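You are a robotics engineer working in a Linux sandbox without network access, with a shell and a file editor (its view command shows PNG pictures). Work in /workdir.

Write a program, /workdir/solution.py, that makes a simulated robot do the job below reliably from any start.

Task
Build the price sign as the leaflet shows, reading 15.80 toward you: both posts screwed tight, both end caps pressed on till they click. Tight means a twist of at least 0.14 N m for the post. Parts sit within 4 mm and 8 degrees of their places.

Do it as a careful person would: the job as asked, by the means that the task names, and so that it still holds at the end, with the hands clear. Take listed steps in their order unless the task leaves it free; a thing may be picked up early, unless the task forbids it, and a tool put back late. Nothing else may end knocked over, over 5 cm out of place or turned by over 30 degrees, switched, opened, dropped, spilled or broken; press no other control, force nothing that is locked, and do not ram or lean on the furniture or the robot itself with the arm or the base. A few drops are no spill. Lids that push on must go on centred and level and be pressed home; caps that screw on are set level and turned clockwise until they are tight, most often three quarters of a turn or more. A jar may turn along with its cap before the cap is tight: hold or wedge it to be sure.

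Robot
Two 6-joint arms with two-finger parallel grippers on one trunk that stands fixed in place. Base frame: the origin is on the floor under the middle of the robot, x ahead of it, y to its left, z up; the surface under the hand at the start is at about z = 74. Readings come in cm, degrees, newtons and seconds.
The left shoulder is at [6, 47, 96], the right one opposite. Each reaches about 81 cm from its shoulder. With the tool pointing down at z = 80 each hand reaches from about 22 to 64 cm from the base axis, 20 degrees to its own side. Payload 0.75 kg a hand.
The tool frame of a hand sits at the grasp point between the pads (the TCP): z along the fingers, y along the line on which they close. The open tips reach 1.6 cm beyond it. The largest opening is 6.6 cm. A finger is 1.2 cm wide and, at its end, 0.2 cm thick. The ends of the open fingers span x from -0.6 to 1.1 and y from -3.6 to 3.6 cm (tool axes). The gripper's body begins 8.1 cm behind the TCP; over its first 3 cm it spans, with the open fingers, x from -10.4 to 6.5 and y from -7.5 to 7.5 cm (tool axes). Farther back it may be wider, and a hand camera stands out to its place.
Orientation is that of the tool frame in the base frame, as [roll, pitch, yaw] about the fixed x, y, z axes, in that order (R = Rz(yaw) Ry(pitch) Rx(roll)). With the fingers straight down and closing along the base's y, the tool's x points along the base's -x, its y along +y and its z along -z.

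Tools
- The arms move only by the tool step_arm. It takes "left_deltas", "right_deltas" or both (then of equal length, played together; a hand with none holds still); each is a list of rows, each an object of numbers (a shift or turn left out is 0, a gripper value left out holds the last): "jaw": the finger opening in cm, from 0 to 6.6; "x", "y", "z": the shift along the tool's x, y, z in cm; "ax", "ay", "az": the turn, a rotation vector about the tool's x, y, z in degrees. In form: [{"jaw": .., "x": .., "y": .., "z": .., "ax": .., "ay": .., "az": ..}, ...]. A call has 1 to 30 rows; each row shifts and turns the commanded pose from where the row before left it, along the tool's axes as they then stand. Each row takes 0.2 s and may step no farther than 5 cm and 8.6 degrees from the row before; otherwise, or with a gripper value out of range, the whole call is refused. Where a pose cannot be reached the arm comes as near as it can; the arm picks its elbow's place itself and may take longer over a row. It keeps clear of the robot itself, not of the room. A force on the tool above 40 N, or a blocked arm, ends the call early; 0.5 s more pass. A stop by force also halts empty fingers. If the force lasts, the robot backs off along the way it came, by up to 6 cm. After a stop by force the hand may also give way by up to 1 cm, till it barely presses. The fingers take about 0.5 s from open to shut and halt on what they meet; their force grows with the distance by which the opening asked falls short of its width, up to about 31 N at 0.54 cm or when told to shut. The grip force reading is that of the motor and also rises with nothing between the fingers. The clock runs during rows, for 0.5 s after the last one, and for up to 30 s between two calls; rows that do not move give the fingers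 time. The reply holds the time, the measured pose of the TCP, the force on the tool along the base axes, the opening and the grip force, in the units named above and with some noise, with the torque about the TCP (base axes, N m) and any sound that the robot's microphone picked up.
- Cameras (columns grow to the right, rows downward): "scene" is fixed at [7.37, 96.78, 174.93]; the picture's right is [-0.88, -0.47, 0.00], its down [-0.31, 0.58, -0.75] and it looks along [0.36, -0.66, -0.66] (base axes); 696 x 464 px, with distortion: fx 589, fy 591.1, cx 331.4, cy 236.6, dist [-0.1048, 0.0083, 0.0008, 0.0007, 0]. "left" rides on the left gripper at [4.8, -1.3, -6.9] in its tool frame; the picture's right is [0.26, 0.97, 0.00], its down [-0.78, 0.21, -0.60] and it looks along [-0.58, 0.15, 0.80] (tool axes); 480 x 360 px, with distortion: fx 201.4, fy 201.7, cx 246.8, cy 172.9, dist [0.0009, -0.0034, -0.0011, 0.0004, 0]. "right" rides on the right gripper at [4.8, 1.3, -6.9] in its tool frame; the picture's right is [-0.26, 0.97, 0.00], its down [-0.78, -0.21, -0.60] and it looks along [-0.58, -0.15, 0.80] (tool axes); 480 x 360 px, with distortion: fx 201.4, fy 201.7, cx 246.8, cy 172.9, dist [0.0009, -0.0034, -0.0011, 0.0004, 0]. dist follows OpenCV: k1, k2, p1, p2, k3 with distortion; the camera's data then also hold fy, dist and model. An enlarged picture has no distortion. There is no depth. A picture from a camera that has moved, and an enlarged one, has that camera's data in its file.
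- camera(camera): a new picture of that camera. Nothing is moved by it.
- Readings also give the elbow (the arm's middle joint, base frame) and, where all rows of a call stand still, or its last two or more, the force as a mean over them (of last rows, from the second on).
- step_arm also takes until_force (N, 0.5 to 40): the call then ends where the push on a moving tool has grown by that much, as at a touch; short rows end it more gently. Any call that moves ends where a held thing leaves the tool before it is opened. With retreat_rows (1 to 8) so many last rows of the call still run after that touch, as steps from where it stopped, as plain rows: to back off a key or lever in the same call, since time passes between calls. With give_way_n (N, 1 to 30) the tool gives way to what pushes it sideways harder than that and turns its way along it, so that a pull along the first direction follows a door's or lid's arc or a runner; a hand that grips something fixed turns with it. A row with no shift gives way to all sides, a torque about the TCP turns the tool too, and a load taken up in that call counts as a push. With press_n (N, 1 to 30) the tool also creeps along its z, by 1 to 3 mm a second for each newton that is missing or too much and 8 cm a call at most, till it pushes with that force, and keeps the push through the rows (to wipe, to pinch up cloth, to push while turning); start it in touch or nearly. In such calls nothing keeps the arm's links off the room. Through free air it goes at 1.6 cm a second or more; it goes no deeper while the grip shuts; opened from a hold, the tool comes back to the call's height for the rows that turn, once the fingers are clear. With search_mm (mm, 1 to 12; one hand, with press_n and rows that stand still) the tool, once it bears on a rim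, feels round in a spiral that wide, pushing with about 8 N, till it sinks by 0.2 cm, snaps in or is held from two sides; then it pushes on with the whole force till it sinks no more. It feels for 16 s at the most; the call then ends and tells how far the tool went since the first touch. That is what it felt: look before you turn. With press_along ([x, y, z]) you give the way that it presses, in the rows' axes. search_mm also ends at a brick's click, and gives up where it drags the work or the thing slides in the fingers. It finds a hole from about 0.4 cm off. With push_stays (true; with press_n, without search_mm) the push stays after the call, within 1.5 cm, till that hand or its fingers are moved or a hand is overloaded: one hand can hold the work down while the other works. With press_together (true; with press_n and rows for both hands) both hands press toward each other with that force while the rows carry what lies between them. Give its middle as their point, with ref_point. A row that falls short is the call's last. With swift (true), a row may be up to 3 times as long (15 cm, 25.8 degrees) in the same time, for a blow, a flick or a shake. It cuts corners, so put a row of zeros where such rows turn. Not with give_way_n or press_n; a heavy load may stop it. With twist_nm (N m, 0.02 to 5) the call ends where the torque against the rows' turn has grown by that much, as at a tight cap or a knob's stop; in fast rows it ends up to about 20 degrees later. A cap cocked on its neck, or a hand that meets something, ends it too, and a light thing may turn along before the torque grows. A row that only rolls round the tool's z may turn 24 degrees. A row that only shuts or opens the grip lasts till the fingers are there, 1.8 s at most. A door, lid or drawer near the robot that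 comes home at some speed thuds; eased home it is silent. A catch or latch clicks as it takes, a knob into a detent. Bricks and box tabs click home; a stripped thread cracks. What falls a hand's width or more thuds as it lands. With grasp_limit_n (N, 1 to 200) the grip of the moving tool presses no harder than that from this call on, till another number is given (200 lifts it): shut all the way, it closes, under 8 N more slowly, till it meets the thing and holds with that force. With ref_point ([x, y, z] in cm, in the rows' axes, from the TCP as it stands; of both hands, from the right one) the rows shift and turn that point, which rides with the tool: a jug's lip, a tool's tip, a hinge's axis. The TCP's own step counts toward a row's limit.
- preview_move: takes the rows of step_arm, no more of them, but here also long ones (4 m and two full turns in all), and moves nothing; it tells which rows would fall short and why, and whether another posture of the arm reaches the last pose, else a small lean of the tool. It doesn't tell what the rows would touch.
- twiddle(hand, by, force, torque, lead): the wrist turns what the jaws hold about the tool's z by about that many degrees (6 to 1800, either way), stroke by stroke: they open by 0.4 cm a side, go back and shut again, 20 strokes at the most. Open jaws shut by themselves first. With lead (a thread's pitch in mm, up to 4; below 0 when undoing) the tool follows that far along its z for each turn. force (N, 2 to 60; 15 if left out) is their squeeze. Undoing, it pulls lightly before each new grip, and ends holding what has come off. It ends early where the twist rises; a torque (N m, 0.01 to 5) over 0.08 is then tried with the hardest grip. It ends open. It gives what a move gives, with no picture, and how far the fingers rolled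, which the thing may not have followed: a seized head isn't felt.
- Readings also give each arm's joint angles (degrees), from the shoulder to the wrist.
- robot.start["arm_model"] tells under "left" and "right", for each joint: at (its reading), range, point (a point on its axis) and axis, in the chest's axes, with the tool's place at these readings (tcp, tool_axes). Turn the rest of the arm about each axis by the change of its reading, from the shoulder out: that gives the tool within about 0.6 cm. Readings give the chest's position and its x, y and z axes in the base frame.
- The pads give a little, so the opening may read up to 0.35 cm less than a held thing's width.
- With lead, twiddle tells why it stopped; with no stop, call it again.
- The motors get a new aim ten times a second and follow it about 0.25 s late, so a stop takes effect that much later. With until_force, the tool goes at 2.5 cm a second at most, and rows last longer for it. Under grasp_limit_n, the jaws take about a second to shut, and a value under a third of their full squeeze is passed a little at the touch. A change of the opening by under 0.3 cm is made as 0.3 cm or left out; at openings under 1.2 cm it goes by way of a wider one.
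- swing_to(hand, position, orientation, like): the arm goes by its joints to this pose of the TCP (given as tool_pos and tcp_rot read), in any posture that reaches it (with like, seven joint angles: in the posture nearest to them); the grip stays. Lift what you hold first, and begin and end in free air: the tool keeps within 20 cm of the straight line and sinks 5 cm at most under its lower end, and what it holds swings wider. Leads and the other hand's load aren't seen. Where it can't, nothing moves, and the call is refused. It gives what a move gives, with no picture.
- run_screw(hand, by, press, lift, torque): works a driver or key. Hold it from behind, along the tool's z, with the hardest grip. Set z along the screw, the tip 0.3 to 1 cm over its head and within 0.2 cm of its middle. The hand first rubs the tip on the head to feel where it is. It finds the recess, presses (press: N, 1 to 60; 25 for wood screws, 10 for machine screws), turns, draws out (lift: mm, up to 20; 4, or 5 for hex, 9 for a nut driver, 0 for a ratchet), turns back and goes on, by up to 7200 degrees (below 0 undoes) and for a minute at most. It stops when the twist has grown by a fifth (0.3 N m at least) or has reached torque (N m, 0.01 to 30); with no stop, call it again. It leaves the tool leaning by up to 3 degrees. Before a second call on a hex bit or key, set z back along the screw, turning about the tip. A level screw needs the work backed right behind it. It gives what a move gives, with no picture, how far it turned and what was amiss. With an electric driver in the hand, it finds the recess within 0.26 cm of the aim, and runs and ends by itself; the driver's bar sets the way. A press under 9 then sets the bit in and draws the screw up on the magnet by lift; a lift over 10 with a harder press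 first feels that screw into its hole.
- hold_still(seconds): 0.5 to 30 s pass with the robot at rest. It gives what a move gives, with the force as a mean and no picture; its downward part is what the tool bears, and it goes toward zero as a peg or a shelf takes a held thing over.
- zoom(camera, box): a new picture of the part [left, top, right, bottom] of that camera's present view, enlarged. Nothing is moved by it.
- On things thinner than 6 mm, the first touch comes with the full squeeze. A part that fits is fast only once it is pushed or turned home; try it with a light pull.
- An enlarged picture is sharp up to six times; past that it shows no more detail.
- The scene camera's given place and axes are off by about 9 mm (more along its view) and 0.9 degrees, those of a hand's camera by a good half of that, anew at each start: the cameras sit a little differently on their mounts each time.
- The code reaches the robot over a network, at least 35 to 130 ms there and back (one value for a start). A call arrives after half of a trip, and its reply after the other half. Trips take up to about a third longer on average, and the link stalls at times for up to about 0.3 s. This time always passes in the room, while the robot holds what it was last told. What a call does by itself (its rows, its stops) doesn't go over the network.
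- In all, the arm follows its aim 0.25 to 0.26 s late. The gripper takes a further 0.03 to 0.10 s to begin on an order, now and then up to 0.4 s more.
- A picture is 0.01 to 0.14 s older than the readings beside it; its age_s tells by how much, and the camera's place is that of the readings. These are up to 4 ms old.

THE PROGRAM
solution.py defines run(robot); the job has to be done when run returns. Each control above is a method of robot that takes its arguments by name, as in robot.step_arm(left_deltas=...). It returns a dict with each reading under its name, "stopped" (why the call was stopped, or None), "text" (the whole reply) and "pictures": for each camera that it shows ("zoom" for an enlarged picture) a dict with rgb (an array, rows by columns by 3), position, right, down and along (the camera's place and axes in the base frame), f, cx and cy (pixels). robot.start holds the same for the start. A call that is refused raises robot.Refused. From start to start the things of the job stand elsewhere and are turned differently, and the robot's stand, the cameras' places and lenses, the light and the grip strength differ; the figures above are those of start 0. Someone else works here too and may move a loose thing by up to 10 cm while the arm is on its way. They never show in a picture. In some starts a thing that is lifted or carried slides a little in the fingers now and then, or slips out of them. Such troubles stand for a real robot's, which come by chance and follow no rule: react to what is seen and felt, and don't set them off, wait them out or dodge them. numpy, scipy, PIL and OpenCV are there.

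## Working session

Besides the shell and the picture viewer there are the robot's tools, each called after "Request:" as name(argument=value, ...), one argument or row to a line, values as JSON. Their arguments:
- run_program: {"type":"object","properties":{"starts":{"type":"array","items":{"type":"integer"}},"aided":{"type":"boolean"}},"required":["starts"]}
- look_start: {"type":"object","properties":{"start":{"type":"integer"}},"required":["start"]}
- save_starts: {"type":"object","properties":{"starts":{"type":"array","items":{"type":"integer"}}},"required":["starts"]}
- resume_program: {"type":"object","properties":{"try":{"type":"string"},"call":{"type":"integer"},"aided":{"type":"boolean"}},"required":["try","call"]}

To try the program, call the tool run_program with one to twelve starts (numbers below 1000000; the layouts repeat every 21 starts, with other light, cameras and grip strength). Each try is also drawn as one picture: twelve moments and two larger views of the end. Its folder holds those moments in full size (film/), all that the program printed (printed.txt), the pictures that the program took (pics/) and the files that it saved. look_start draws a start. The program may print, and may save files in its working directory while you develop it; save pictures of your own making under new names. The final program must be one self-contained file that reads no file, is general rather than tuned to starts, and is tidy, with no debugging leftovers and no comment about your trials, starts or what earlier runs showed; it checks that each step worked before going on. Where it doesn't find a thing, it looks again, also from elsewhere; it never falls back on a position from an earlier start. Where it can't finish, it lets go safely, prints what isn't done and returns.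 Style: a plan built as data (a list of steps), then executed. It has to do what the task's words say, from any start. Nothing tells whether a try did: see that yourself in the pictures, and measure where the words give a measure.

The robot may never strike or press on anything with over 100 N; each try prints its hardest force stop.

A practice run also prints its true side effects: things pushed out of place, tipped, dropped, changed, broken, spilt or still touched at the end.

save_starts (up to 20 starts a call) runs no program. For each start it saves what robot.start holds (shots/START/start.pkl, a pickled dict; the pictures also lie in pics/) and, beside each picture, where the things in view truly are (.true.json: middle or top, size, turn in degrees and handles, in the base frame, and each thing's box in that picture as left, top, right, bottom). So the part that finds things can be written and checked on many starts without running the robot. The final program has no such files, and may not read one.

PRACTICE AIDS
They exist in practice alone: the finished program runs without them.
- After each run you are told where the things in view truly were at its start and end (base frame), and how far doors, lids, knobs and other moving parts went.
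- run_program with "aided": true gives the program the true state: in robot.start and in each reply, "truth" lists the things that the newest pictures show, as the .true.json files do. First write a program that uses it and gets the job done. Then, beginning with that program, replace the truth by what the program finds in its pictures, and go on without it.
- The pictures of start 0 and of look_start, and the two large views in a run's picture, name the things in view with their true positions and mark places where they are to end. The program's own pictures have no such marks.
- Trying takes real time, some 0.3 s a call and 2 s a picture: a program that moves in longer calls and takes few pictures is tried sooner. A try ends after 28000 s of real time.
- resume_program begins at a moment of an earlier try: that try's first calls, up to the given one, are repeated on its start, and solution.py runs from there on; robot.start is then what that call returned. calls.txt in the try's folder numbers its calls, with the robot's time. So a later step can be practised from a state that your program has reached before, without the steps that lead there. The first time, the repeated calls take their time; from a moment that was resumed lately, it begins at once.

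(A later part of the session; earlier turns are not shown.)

View /workdir/runs/003_start0/pics/001_zoom.png

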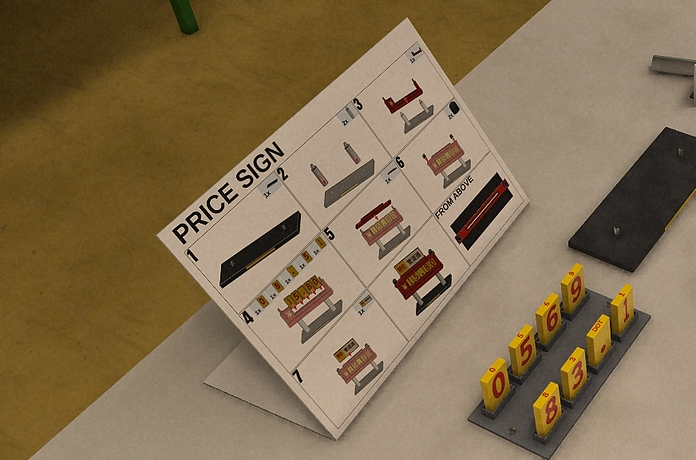

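View /workdir/runs/003_start0/pics/002_zoom.png

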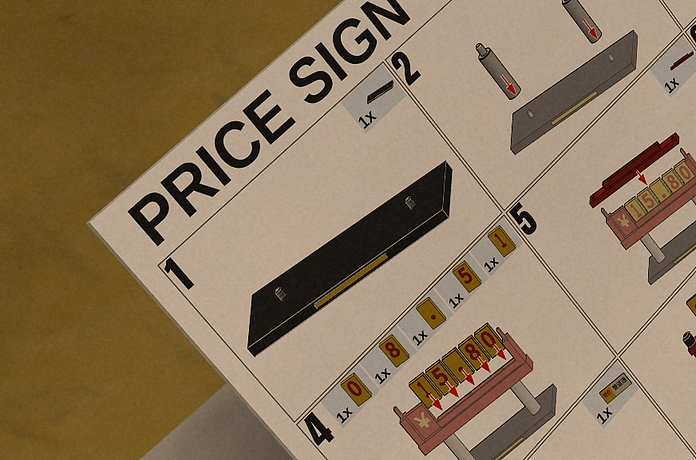

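View /workdir/runs/003_start0/pics/003_zoom.png

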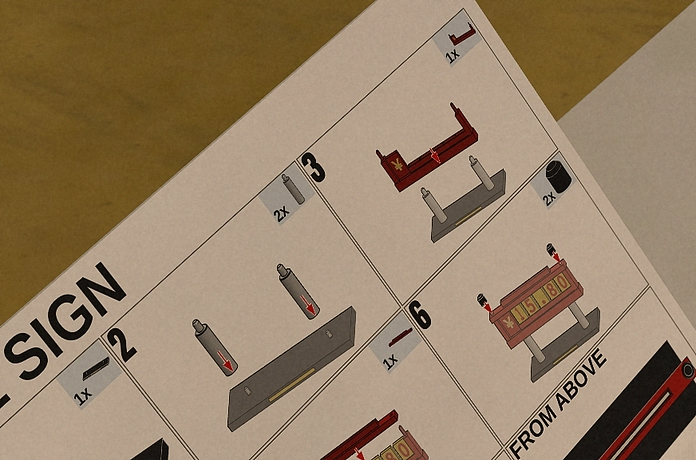

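View /workdir/runs/003_start0/pics/007_zoom.png

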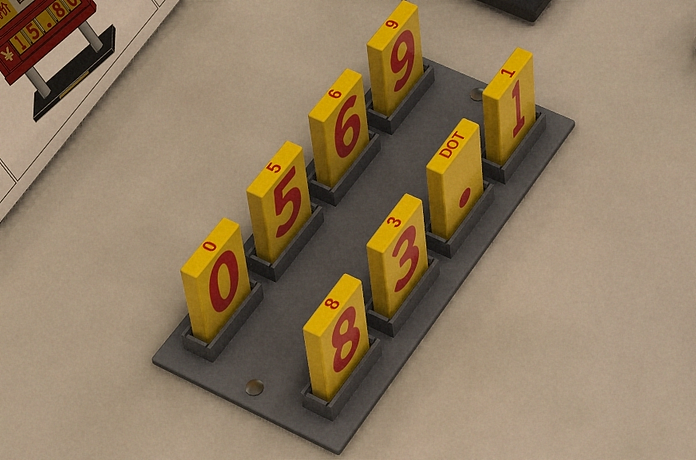

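View /workdir/runs/003_start0/pics/008_zoom.png

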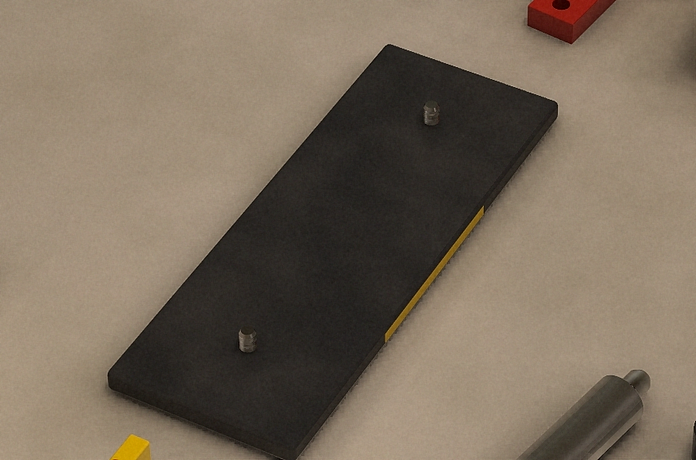

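View /workdir/runs/003_start0/pics/009_zoom.png

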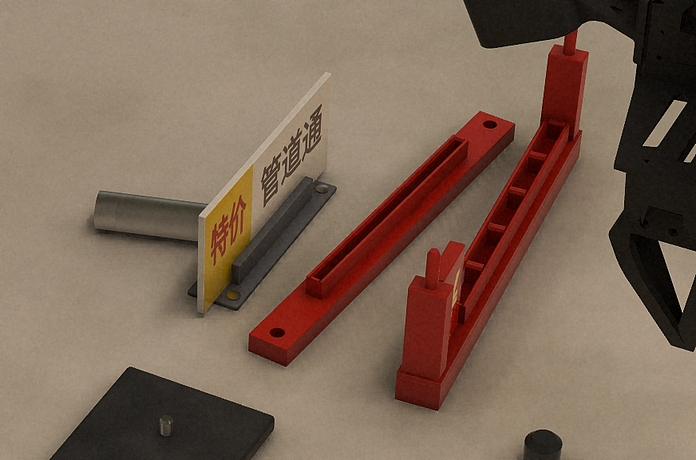

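View /workdir/runs/003_start0/pics/010_zoom.png

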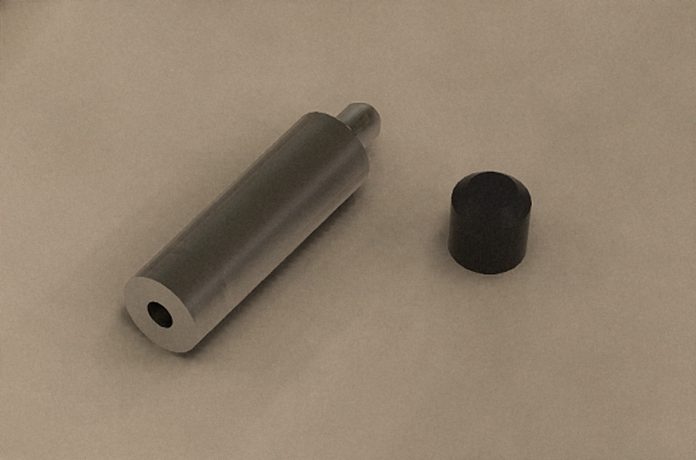

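View /workdir/runs/003_start0/film.png

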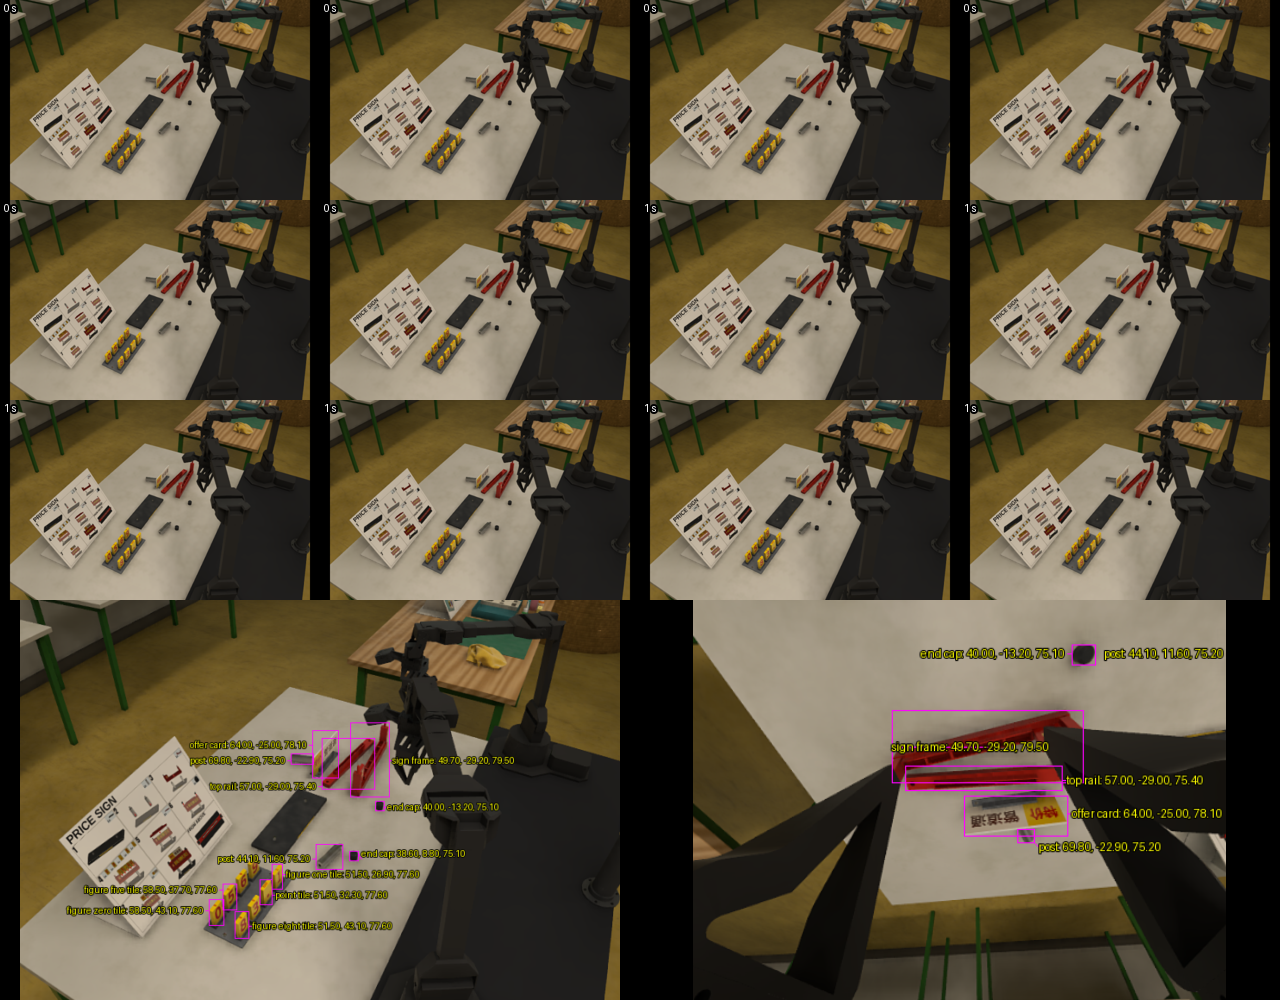

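```bash
cd /workdir; python3 -c "
import json,pickle,numpy as np
from PIL import Image
for i in range(20):
    d=json.load(open(f'shots/{i}/pics/000_scene.true.json'))
    s=pickle.load(open(f'shots/{i}/start.pkl','rb'))
    T={}
    for t in d['things']: T.setdefault(t['name'],[]).append((t['centre'][0],t['centre'][1],t['yaw']))
    p=s['pictures']['scene']
    print(i,'card',T['offer card'][0][:2],'one',T['figure one tile'][0][:2],'fr',T['sign frame'][0],'rail',T['top rail'][0],'posts',T['post'],'caps',[c[:2] for c in T['end cap']])
    print('     cam',p['position'],p['f'],p['rgb'].shape,'L',s['left_tool_pos'],'R',s['right_tool_pos'], s['pictures']['left']['f'], s['arm_model']['left']['point'][1], s['chest position'])
ims=[Image.open(f'shots/{i}/pics/000_scene.png') for i in range(20)]
for k in range(2):
    W=Image.new('RGB',(696*3,464*3+0))
    for j in range(9):
        W.paste(ims[k*9+j+2].resize((696,464)),((j%3)*696,(j//3)*464))
    W.save(f'/tmp/m{k}.png')
"

```

```text
0 card (64.0, -25.0) one (51.5, 26.9) fr (49.7, -29.2, -86.0) rail (57.0, -29.0, -96.0) posts [(44.1, 11.6, -101.0), (69.8, -22.9, -74.0)] caps [(38.6, 8.8), (40.0, -13.2)]
     cam [  7.37  96.78 174.93] 589.0 (464, 696, 3) L [27.6, 8.92, 107.84] R [39.17, -28.34, 103.1] 201.4 [6.0, 47.0, 0.0] [-0.0, 0.01, 95.99]
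1 card (69.0, -20.0) one (56.5, 31.9) fr (48.8, -20.1, -68.0) rail (60.2, -21.3, -85.0) posts [(46.2, 44.2, -129.0), (50.4, 2.4, -15.0)] caps [(48.1, 21.6), (53.8, 16.2)]
     cam [  3.08 -52.69 201.63] 589.0 (464, 696, 3) L [31.22, 16.76, 107.97] R [33.39, -11.71, 99.3] 201.4 [6.0, 47.0, 0.0] [0.01, 0.0, 95.99]
2 card (69.0, -20.0) one (56.5, 31.9) fr (46.2, -29.7, -92.0) rail (41.2, -7.8, -16.0) posts [(48.6, 22.7, -95.0), (51.9, 10.2, -91.0)] caps [(55.2, 19.8), (46.1, 9.2)]
     cam [ 18.71  95.83 152.  ] 542.7 (464, 696, 3) L [31.77, 15.72, 107.51] R [32.94, -13.14, 103.27] 201.4 [6.0, 47.0, 0.0] [0.02, -0.01, 96.0]
3 card (64.0, -35.0) one (51.5, 16.9) fr (35.6, -25.6, 89.0) rail (53.1, -37.5, 101.0) posts [(38.7, 10.0, 97.0), (70.9, -19.4, 44.0)] caps [(46.4, 12.8), (50.2, -5.5)]
     cam [-17.87  97.33 217.31] 589.0 (464, 696, 3) L [34.77, 6.65, 103.87] R [34.78, -23.29, 106.5] 201.4 [6.0, 47.0, 0.0] [0.01, -0.0, 95.99]
4 card (59.0, -20.0) one (46.5, 31.9) fr (42.3, -8.5, -7.0) rail (46.8, -33.3, -95.0) posts [(41.8, 44.4, -59.0), (39.7, -21.4, -103.0)] caps [(43.7, 16.9), (33.2, 16.2)]
     cam [ 11.42  82.49 163.77] 514.4 (464, 696, 3) L [34.31, 8.92, 102.82] R [36.84, -19.89, 102.9] 201.4 [6.0, 47.0, 0.0] [-0.01, 0.0, 96.01]
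5 card (64.0, -25.0) one (51.5, 26.9) fr (53.8, -30.6, -78.0) rail (30.6, -10.2, 79.0) posts [(45.1, 16.7, 160.0), (43.0, 4.8, -19.0)] caps [(51.2, 11.2), (49.2, -5.2)]
     cam [  2.75  82.38 195.61] 589.0 (464, 696, 3) L [36.63, 20.2, 102.61] R [31.18, -16.74, 105.22] 201.4 [6.0, 47.0, 0.0] [0.01, 0.02, 95.99]
6 card (69.0, -20.0) one (56.5, 31.9) fr (36.2, -11.3, -63.0) rail (54.5, -20.3, -73.0) posts [(41.7, 24.6, -158.0), (53.9, 6.7, 122.0)] caps [(49.6, 21.3), (42.2, 9.3)]
     cam [ 31.52  91.95 144.84] 544.4 (464, 696, 3) L [31.18, 16.86, 105.76] R [33.81, -10.48, 104.61] 201.4 [6.0, 47.0, 0.0] [0.0, 0.01, 96.0]
7 card (64.0, -20.0) one (51.5, 31.9) fr (35.1, -20.7, 130.0) rail (56.9, -25.5, -84.0) posts [(37.0, 34.6, 116.0), (47.5, -1.2, -25.0)] caps [(71.4, 23.7), (47.1, 14.2)]
     cam [-13.54  58.49 167.73] 495.4 (464, 696, 3) L [31.53, 16.24, 106.08] R [37.5, -18.43, 101.12] 201.4 [6.0, 47.0, 0.0] [-0.01, -0.03, 96.0]
8 card (69.0, -20.0) one (56.5, 31.9) fr (54.6, -23.4, -84.0) rail (62.6, -25.1, -92.0) posts [(47.2, 38.6, -149.0), (44.4, -11.3, 47.0)] caps [(50.2, 14.1), (56.6, 4.3)]
     cam [ 50.31 136.99 159.97] 589.0 (464, 696, 3) L [32.3, 14.54, 105.59] R [36.07, -21.15, 102.71] 201.4 [6.0, 47.0, 0.0] [0.0, 0.0, 96.0]
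9 card (59.0, -20.0) one (46.5, 31.9) fr (49.5, -26.6, 89.0) rail (31.5, -25.5, -75.0) posts [(42.6, 23.3, -178.0), (38.2, 15.6, 10.0)] caps [(39.3, 36.9), (45.7, 3.5)]
     cam [-18.55 110.32 184.42] 589.0 (464, 696, 3) L [37.71, 18.04, 101.06] R [32.14, -14.82, 106.59] 201.4 [6.0, 47.0, 0.0] [0.01, -0.01, 95.98]
10 card (64.0, -25.0) one (51.5, 26.9) fr (50.5, -24.9, -88.0) rail (58.1, -25.3, 100.0) posts [(32.4, 17.3, 114.0), (38.1, -9.6, 55.0)] caps [(44.2, 8.7), (47.3, -5.0)]
     cam [ 20.62  66.4  169.62] 483.6 (464, 696, 3) L [28.27, 6.6, 104.88] R [38.24, -24.26, 100.8] 201.4 [6.0, 47.0, 0.0] [0.0, 0.01, 96.0]
11 card (69.0, -20.0) one (56.5, 31.9) fr (56.6, -16.2, -90.0) rail (61.3, -25.1, -89.0) posts [(68.6, 32.2, 82.0), (38.0, -17.1, -71.0)] caps [(47.6, 24.2), (44.5, 2.5)]
     cam [ 34.3   90.16 164.2 ] 513.7 (464, 696, 3) L [33.41, 70.66, 97.67] R [26.62, -11.56, 106.53] 201.4 [6.0, 47.0, 0.0] [0.01, 0.01, 95.99]
12 card (69.0, -20.0) one (56.5, 31.9) fr (52.3, -22.7, -90.0) rail (60.9, -20.8, -76.0) posts [(55.5, 11.1, -113.0), (41.0, -1.1, -127.0)] caps [(38.9, 34.3), (47.3, -21.9)]
     cam [ 18.28  93.37 159.8 ] 589.0 (464, 696, 3) L [31.95, 15.34, 101.9] R [33.42, -11.66, 97.9] 201.4 [6.0, 47.0, 0.0] [-0.0, 0.0, 96.0]
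13 card (59.0, -20.0) one (46.5, 31.9) fr (34.2, -18.2, 90.0) rail (52.6, -23.6, -93.0) posts [(39.0, 15.7, 173.0), (43.4, -7.2, 138.0)] caps [(40.2, 31.5), (32.0, 9.3)]
     cam [  5.83 118.24 185.14] 589.0 (464, 696, 3) L [32.46, 14.18, 103.99] R [37.95, -17.59, 99.69] 201.4 [6.0, 47.0, 0.0] [-0.01, 0.01, 96.0]
14 card (69.0, -20.0) one (56.5, 31.9) fr (50.2, -22.9, 94.0) rail (61.1, -22.7, -88.0) posts [(38.4, 42.7, 50.0), (48.5, 3.0, 63.0)] caps [(47.8, 17.0), (55.8, 18.0)]
     cam [ 21.46  76.04 155.85] 461.1 (464, 696, 3) L [31.55, 16.14, 106.9] R [37.08, -19.24, 101.69] 201.4 [6.0, 47.0, 0.0] [0.0, -0.01, 96.01]
15 card (59.0, -20.0) one (46.5, 31.9) fr (38.1, -23.9, -103.0) rail (46.8, -20.6, -92.0) posts [(69.8, 12.6, 42.0), (35.1, 5.6, 10.0)] caps [(40.4, 18.8), (36.7, 10.9)]
     cam [  24.5  -103.52  157.11] 589.0 (464, 696, 3) L [27.06, 10.54, 107.58] R [33.9, -10.03, 102.27] 201.4 [6.0, 47.0, 0.0] [0.0, 0.01, 96.0]
16 card (64.0, -35.0) one (51.5, 16.9) fr (34.9, -25.9, 159.0) rail (57.8, -43.0, 87.0) posts [(59.1, 11.6, 176.0), (42.3, -1.0, -120.0)] caps [(69.9, 12.5), (46.7, -15.2)]
     cam [  9.17  73.58 160.14] 516.3 (464, 696, 3) L [28.8, 3.49, 107.75] R [40.88, -24.94, 100.28] 201.4 [6.0, 47.0, 0.0] [-0.01, 0.01, 96.0]
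17 card (64.0, -25.0) one (51.5, 26.9) fr (42.1, -25.4, -64.0) rail (57.0, -34.2, -97.0) posts [(65.2, 39.3, -60.0), (39.6, 0.5, 37.0)] caps [(44.3, 22.4), (48.8, -8.7)]
     cam [  3.76 -63.22 163.33] 540.1 (464, 696, 3) L [32.73, 13.7, 105.03] R [39.2, -24.3, 98.56] 201.4 [6.0, 47.0, 0.0] [0.0, -0.01, 96.01]
18 card (59.0, -15.0) one (46.5, 36.9) fr (29.2, -12.6, -98.0) rail (53.9, -20.4, -91.0) posts [(40.2, 12.8, -51.0), (25.4, 3.6, -117.0)] caps [(45.3, 23.3), (47.3, -5.3)]
     cam [  9.7   97.16 154.19] 521.6 (464, 696, 3) L [36.63, 20.26, 101.53] R [27.45, -9.38, 105.52] 201.4 [6.0, 47.0, 0.0] [0.0, -0.01, 96.01]
19 card (59.0, -15.0) one (46.5, 36.9) fr (32.9, -12.3, -153.0) rail (50.8, -20.8, -94.0) posts [(34.3, 32.2, 58.0), (34.5, 11.2, 84.0)] caps [(42.5, 14.2), (45.3, 7.1)]
     cam [ -1.84  95.39 191.05] 589.0 (464, 696, 3) L [39.03, 30.23, 102.89] R [34.68, -6.79, 98.36] 201.4 [6.0, 47.0, 0.0] [0.0, -0.01, 96.0]
```

View /tmp/m0.png

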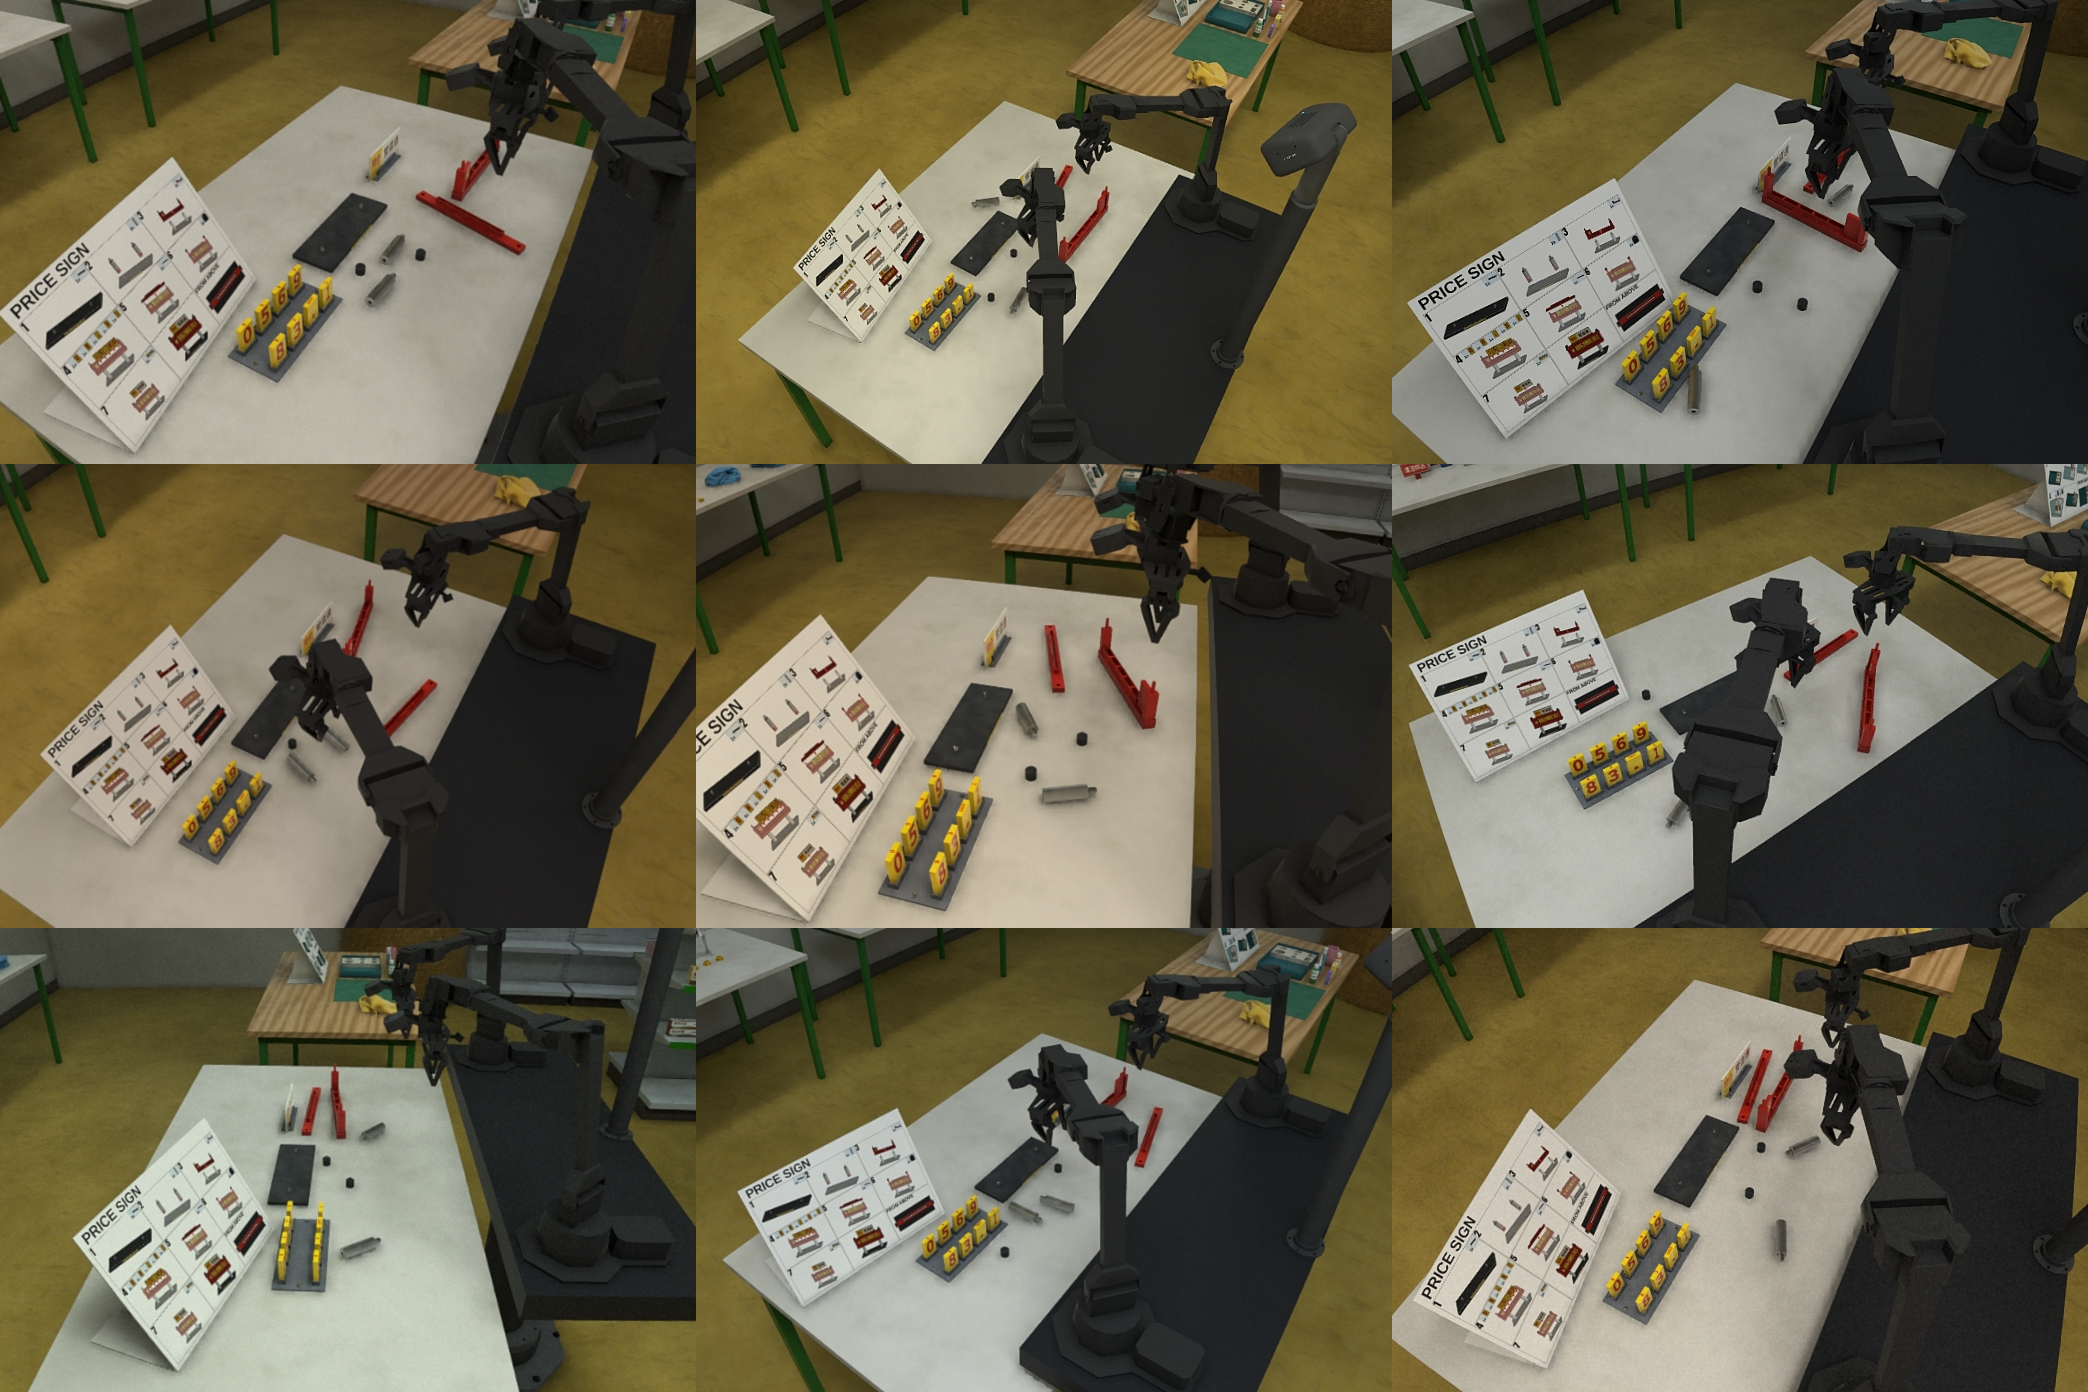

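```bash
cd /workdir; cat > solution.py << 'EOF'
import numpy as np, time, os, sys
from scipy.spatial.transform import Rotation as Ro
def run(robot):
    print(os.getcwd(), os.listdir('.'), os.path.exists('/workdir/shots'), os.cpu_count())
    def show(r, h='left'):
        print(r['time_s'], r[h+'_tool_pos'], r[h+'_tcp_rot'], r[h+'_ft_force'], r[h+'_joint angles'], r['stopped'], list(r['pictures']) if r.get('pictures') else None)
    r=robot.step_arm(left_deltas=[{}]); print(r['text']); print(r.keys())
    for k in range(3):
        r=robot.step_arm(left_deltas=[{}]); show(r)
    for k in range(4):
        r=robot.step_arm(left_deltas=[{'x':-0.1}]); show(r)
    for k in range(4):
        r=robot.step_arm(left_deltas=[{'y':0.2}]); show(r)
    r=robot.step_arm(left_deltas=[{'x':-3,'y':3}]*6); show(r)
    r=robot.step_arm(left_deltas=[{}]); show(r)
    r=robot.step_arm(left_deltas=[{}]*5); show(r)
    print(robot.preview_move(left_deltas=[{'x':-60}])['text'])
    r=robot.swing_to(hand='left', position=[30,75,100], orientation=[180,0,180]); print(r['text'])
    r=robot.swing_to(hand='right', position=[30,-60,100], orientation=[180,0,180]); show(r,'right')
    r=robot.camera(camera='scene'); print(r['text'])
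    for box in ([10,130,250,330],[20,170,100,240],[80,150,160,220],[140,130,220,200],[30,220,110,290],[90,195,170,265],[150,170,230,240],[50,250,130,320],[110,230,190,300],[170,200,250,280]):
        robot.zoom(camera='scene', box=box)
    r=robot.camera(camera='left'); print(r['text'])
    r=robot.zoom(camera='left', box=[200,100,300,200]); print(r['text'], {k:(v.shape if k=='rgb' else v) for k,v in r['pictures']['zoom'].items()})
    r=robot.zoom(camera='left', box=[0,0,480,360]); print(r['text'], {k:(v.shape if k=='rgb' else v) for k,v in r['pictures']['zoom'].items()})
EOF
```

```text
(no output)
```

Request:
run_program(
  starts=[7],
  aided=true,
)

```text
start 7: the program ran to its end; ended at 19 s after 32 calls; force stops 0; side effects: none; picture: runs/004_start7/film.png
truly, at the start (base frame, cm): sign frame middle [35.1, -20.7, 79.5], turned 130.0 degrees; figure one tile middle [51.5, 31.9, 77.6], turned -90.0 degrees; figure five tile middle [58.5, 42.7, 77.6], turned -90.0 degrees; point tile middle [51.5, 37.3, 77.6], turned -90.0 degrees; figure eight tile middle [51.5, 48.1, 77.6], turned -90.0 degrees; figure zero tile middle [58.5, 48.1, 77.6], turned -90.0 degrees; top rail middle [56.9, -25.5, 75.4], turned -84.0 degrees; offer card middle [64.0, -20.0, 78.1], turned -90.0 degrees; post middle [37.0, 34.6, 75.2], turned 116.0 degrees; post middle [47.5, -1.2, 75.2], turned -25.0 degrees; end cap middle [71.4, 23.7, 75.1], turned -52.0 degrees; end cap middle [47.1, 14.2, 75.1], turned 52.0 degrees; figure nine tile middle [58.5, 31.9, 77.6], turned -90.0 degrees; sign base middle [60.0, 10.0, 75.2], turned -90.0 degrees; figure three tile middle [51.5, 42.7, 77.6], turned -90.0 degrees
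truly, at the end (base frame, cm): sign frame middle [35.1, -20.7, 79.5], turned 130.0 degrees; figure one tile middle [51.5, 31.9, 77.6], turned -90.0 degrees; figure five tile middle [58.5, 42.7, 77.6], turned -90.0 degrees; point tile middle [51.5, 37.3, 77.6], turned -90.0 degrees; figure eight tile middle [51.5, 48.1, 77.6], turned -90.0 degrees; figure zero tile middle [58.5, 48.1, 77.6], turned -90.0 degrees; top rail middle [56.9, -25.5, 75.4], turned -84.0 degrees; offer card middle [64.0, -20.0, 78.1], turned -90.0 degrees; post middle [47.5, -1.2, 75.2], turned -25.0 degrees; end cap middle [71.4, 23.7, 75.1], turned -52.0 degrees; end cap middle [47.1, 14.2, 75.1], turned 52.0 degrees; figure three tile middle [51.5, 42.7, 77.6], turned -90.0 degrees
.35, 106.23] [179.6, -0.4, -180.0] [-10.1, 10.1, -7.9] [49.9, 8.4, 0.0, 78.9, 0.0, 93.2, 49.8] None None
7.1 [31.84, 16.37, 106.22] [179.6, -0.3, 180.0] [-4.8, 4.8, -2.6] [49.8, 8.4, 0.0, 78.9, 0.0, 93.2, 49.8] None None
7.9 [31.93, 16.48, 106.21] [179.6, -0.4, 180.0] [3.8, -7.0, 4.6] [49.6, 8.4, 0.0, 78.9, 0.0, 93.2, 49.6] None None
8.7 [31.93, 16.63, 106.03] [179.3, -0.6, 180.0] [5.6, -8.0, 4.9] [49.5, 8.4, 0.0, 79.3, 0.0, 93.2, 49.4] None None
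9.5 [31.98, 16.83, 105.85] [179.1, -0.8, 180.0] [7.7, -9.1, 5.6] [49.3, 8.4, 0.0, 79.6, 0.0, 93.2, 49.2] None None
11.3 [49.57, 35.0, 106.34] [-180.0, -0.6, 180.0] [-16.5, 3.6, -9.1] [15.3, 19.6, 0.0, 62.6, 0.2, 98.4, 15.3] None None
12.1 [49.62, 35.09, 106.37] [-180.0, -0.6, 180.0] [-17.5, 4.1, -9.1] [15.2, 19.8, 0.0, 62.3, 0.2, 98.5, 15.1] None None
13.6 [49.64, 35.09, 106.39] [-180.0, -0.6, 180.0] [-15.1, 3.8, -7.4] [15.2, 19.8, 0.0, 62.3, 0.2, 98.5, 15.1] None None
left hand would fall short: row 1 (row 1: the arm is stretched; short by 53.0 cm and 0.0 degrees; no clear posture reaches the last pose from here)
time_s: 15.8
left_tool_pos: [30.15, 74.99, 98.83]
left_tcp_rot: [-178.5, -1.4, 179.9]
left_ft_force: [10.4, 10.7, 1.9]
left_torque: [-0.26, 0.13, 0.05]
left_gripper_width: 6.59
left_finger_force: 0.1
left_joint angles: [-49.1, 4.7, 0.0, 98.0, -0.1, 79.3, -49.2]
left_elbow: [11.52, 53.39, 125.4]
right_tool_pos: [37.52, -18.39, 101.16]
right_tcp_rot: [-179.4, -0.2, -179.8]
right_ft_force: [1.5, 0.9, 0.8]
right_torque: [0.12, -0.01, 0.02]
right_gripper_width: 6.59
right_finger_force: 0.1
right_joint angles: [42.3, 13.7, 0.0, 81.3, -0.2, 85.6, 42.1]
right_elbow: [15.5, -38.3, 123.69]
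chest position: [-0.01, -0.03, 96.0]
chest axes: [[1.0, 0.0001, 0.0], [-0.0001, 1.0, 0.0], [0.0, 0.0, 1.0]]
17.9 [30.13, -59.99, 99.38] [179.3, -1.4, 179.9] [12.8, -6.1, 4.3] [-28.2, -13.4, 0.0, 117.3, 0.0, 77.7, -28.2] None None
taken
taken
3.59 times; it has an f, cx and cy of its own {'position': array([ 25.46,  73.89, 105.89]), 'right': array([-0.2549,  0.9669, -0.0169]), 'down': array([0.7903, 0.2183, 0.5725]), 'along': array([ 0.5572,  0.1326, -0.8197]), 'f': 723.5, 'cx': 228.5, 'cy': 261.0, 'age_s': 0.029, 'rgb': (358, 480, 3)}
0.98 times; it has an f, cx and cy of its own {'position': array([ 25.46,  73.89, 105.89]), 'right': array([-0.2549,  0.9669, -0.0169]), 'down': array([0.7902, 0.2183, 0.5725]), 'along': array([ 0.5572,  0.1326, -0.8197]), 'f': 197.0, 'cx': 247.5, 'cy': 170.9, 'age_s': 0.029, 'rgb': (358, 480, 3)}
```

```bash
cd /workdir; cat runs/004_start7/printed.txt; ls runs/004_start7/pics | grep png
```

```text
/workdir/runs/004_start7 ['.link', 'solution.py', 'printed.txt', 'pics'] True 2
time_s: 0.8
left_tool_pos: [31.51, 16.23, 106.08]
left_tcp_rot: [179.4, -0.5, 180.0]
left_ft_force: [-0.4, 0.6, 0.9]
left_mean force: [-0.52, -0.11, 0.15]
left_torque: [0.03, -0.05, 0.02]
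left_gripper_width: 6.59
left_finger_force: 0.0
left_joint angles: [50.4, 8.4, 0.0, 79.2, 0.0, 93.1, 50.3]
left_elbow: [12.49, 39.1, 124.8]
right_tool_pos: [37.52, -18.45, 101.12]
right_tcp_rot: [-179.4, -0.3, -179.9]
right_ft_force: [-3.7, -4.4, -2.2]
right_mean force: [-2.43, -2.99, -1.95]
right_torque: [0.19, -0.07, 0.04]
right_gripper_width: 6.59
right_finger_force: 0.1
right_joint angles: [42.3, 13.6, 0.0, 81.4, -0.2, 85.5, 42.1]
right_elbow: [15.5, -38.4, 123.81]
left joints allow a turn about the tool's z of: [220.0, -120.0]
chest position: [-0.01, -0.03, 96.0]
chest axes: [[1.0, 0.0, 0.0], [0.0, 1.0, 0.0], [0.0, 0.0, 1.0]]
dict_keys(['stopped', 'text', 'time_s', 'left_tool_pos', 'left_tcp_rot', 'left_ft_force', 'left_mean force', 'left_torque', 'left_gripper_width', 'left_finger_force', 'left_joint angles', 'left_elbow', 'right_tool_pos', 'right_tcp_rot', 'right_ft_force', 'right_mean force', 'right_torque', 'right_gripper_width', 'right_finger_force', 'right_joint angles', 'right_elbow', "left joints allow a turn about the tool's z of", 'chest position', 'chest axes', 'truth', 'pictures'])
1.6 [31.51, 16.23, 106.08] [179.4, -0.5, 180.0] [-0.3, -0.8, 0.8] [50.3, 8.4, 0.0, 79.2, 0.0, 93.1, 50.3] None None
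2.4 [31.51, 16.23, 106.08] [179.4, -0.5, 180.0] [-0.8, 0.2, -0.1] [50.3, 8.4, 0.0, 79.2, 0.0, 93.1, 50.3] None None
3.1 [31.51, 16.23, 106.08] [179.4, -0.5, 180.0] [-1.0, 0.1, 0.9] [50.3, 8.4, 0.0, 79.2, 0.0, 93.1, 50.3] None None
4.0 [31.52, 16.24, 106.08] [179.4, -0.5, 180.0] [-5.1, 5.6, -4.8] [50.3, 8.4, 0.0, 79.2, 0.0, 93.2, 50.2] None None
4.8 [31.55, 16.27, 106.09] [179.4, -0.5, 180.0] [-5.6, 5.8, -5.9] [50.3, 8.4, 0.0, 79.2, 0.0, 93.2, 50.2] None None
5.6 [31.66, 16.32, 106.1] [179.4, -0.5, 180.0] [-7.5, 7.7, -5.8] [50.1, 8.4, 0.0, 79.1, 0.0, 93.2, 50.0] None None
6.3 [31.79, 16.35, 106.23] [179.6, -0.4, -180.0] [-10.1, 10.1, -7.9] [49.9, 8.4, 0.0, 78.9, 0.0, 93.2, 49.8] None None
7.1 [31.84, 16.37, 106.22] [179.6, -0.3, 180.0] [-4.8, 4.8, -2.6] [49.8, 8.4, 0.0, 78.9, 0.0, 93.2, 49.8] None None
7.9 [31.93, 16.48, 106.21] [179.6, -0.4, 180.0] [3.8, -7.0, 4.6] [49.6, 8.4, 0.0, 78.9, 0.0, 93.2, 49.6] None None
8.7 [31.93, 16.63, 106.03] [179.3, -0.6, 180.0] [5.6, -8.0, 4.9] [49.5, 8.4, 0.0, 79.3, 0.0, 93.2, 49.4] None None
9.5 [31.98, 16.83, 105.85] [179.1, -0.8, 180.0] [7.7, -9.1, 5.6] [49.3, 8.4, 0.0, 79.6, 0.0, 93.2, 49.2] None None
11.3 [49.57, 35.0, 106.34] [-180.0, -0.6, 180.0] [-16.5, 3.6, -9.1] [15.3, 19.6, 0.0, 62.6, 0.2, 98.4, 15.3] None None
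12.1 [49.62, 35.09, 106.37] [-180.0, -0.6, 180.0] [-17.5, 4.1, -9.1] [15.2, 19.8, 0.0, 62.3, 0.2, 98.5, 15.1] None None
13.6 [49.64, 35.09, 106.39] [-180.0, -0.6, 180.0] [-15.1, 3.8, -7.4] [15.2, 19.8, 0.0, 62.3, 0.2, 98.5, 15.1] None None
left hand would fall short: row 1 (row 1: the arm is stretched; short by 53.0 cm and 0.0 degrees; no clear posture reaches the last pose from here)
time_s: 15.8
left_tool_pos: [30.15, 74.99, 98.83]
left_tcp_rot: [-178.5, -1.4, 179.9]
left_ft_force: [10.4, 10.7, 1.9]
left_torque: [-0.26, 0.13, 0.05]
left_gripper_width: 6.59
left_finger_force: 0.1
left_joint angles: [-49.1, 4.7, 0.0, 98.0, -0.1, 79.3, -49.2]
left_elbow: [11.52, 53.39, 125.4]
right_tool_pos: [37.52, -18.39, 101.16]
right_tcp_rot: [-179.4, -0.2, -179.8]
right_ft_force: [1.5, 0.9, 0.8]
right_torque: [0.12, -0.01, 0.02]
right_gripper_width: 6.59
right_finger_force: 0.1
right_joint angles: [42.3, 13.7, 0.0, 81.3, -0.2, 85.6, 42.1]
right_elbow: [15.5, -38.3, 123.69]
chest position: [-0.01, -0.03, 96.0]
chest axes: [[1.0, 0.0001, 0.0], [-0.0001, 1.0, 0.0], [0.0, 0.0, 1.0]]
17.9 [30.13, -59.99, 99.38] [179.3, -1.4, 179.9] [12.8, -6.1, 4.3] [-28.2, -13.4, 0.0, 117.3, 0.0, 77.7, -28.2] None None
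taken
taken
3.59 times; it has an f, cx and cy of its own {'position': array([ 25.46,  73.89, 105.89]), 'right': array([-0.2549,  0.9669, -0.0169]), 'down': array([0.7903, 0.2183, 0.5725]), 'along': array([ 0.5572,  0.1326, -0.8197]), 'f': 723.5, 'cx': 228.5, 'cy': 261.0, 'age_s': 0.029, 'rgb': (358, 480, 3)}
0.98 times; it has an f, cx and cy of its own {'position': array([ 25.46,  73.89, 105.89]), 'right': array([-0.2549,  0.9669, -0.0169]), 'down': array([0.7902, 0.2183, 0.5725]), 'along': array([ 0.5572,  0.1326, -0.8197]), 'f': 197.0, 'cx': 247.5, 'cy': 170.9, 'age_s': 0.029, 'rgb': (358, 480, 3)}
000_left.png
000_right.png
000_scene.png
022_scene.png
023_zoom.png
024_zoom.png
025_zoom.png
026_zoom.png
027_zoom.png
028_zoom.png
029_zoom.png
030_zoom.png
031_zoom.png
032_zoom.png
033_left.png
034_zoom.png
035_zoom.png
```

```bash
cd /workdir; mkdir -p dev; cat > dev/mont.py << 'EOF'
import sys
from PIL import Image
def mont(files, cols, out, scale=1.0):
    ims=[Image.open(f).convert('RGB') for f in files]
    w=int(max(i.width for i in ims)*scale); h=int(max(i.height for i in ims)*scale)
    rows=(len(ims)+cols-1)//cols
    W=Image.new('RGB',(w*cols,h*rows))
    for j,i in enumerate(ims):
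        W.paste(i.resize((int(i.width*scale),int(i.height*scale)),Image.LANCZOS),((j%cols)*w,(j//cols)*h))
    W.save(out)
if __name__=='__main__':
    mont(sys.argv[4:], int(sys.argv[2]), sys.argv[1], float(sys.argv[3]))
EOF
cd runs/004_start7/pics; python3 /workdir/dev/mont.py /tmp/m.png 3 1 02[4-9]_zoom.png 03[0-2]_zoom.png
```

```text
(no output)
```

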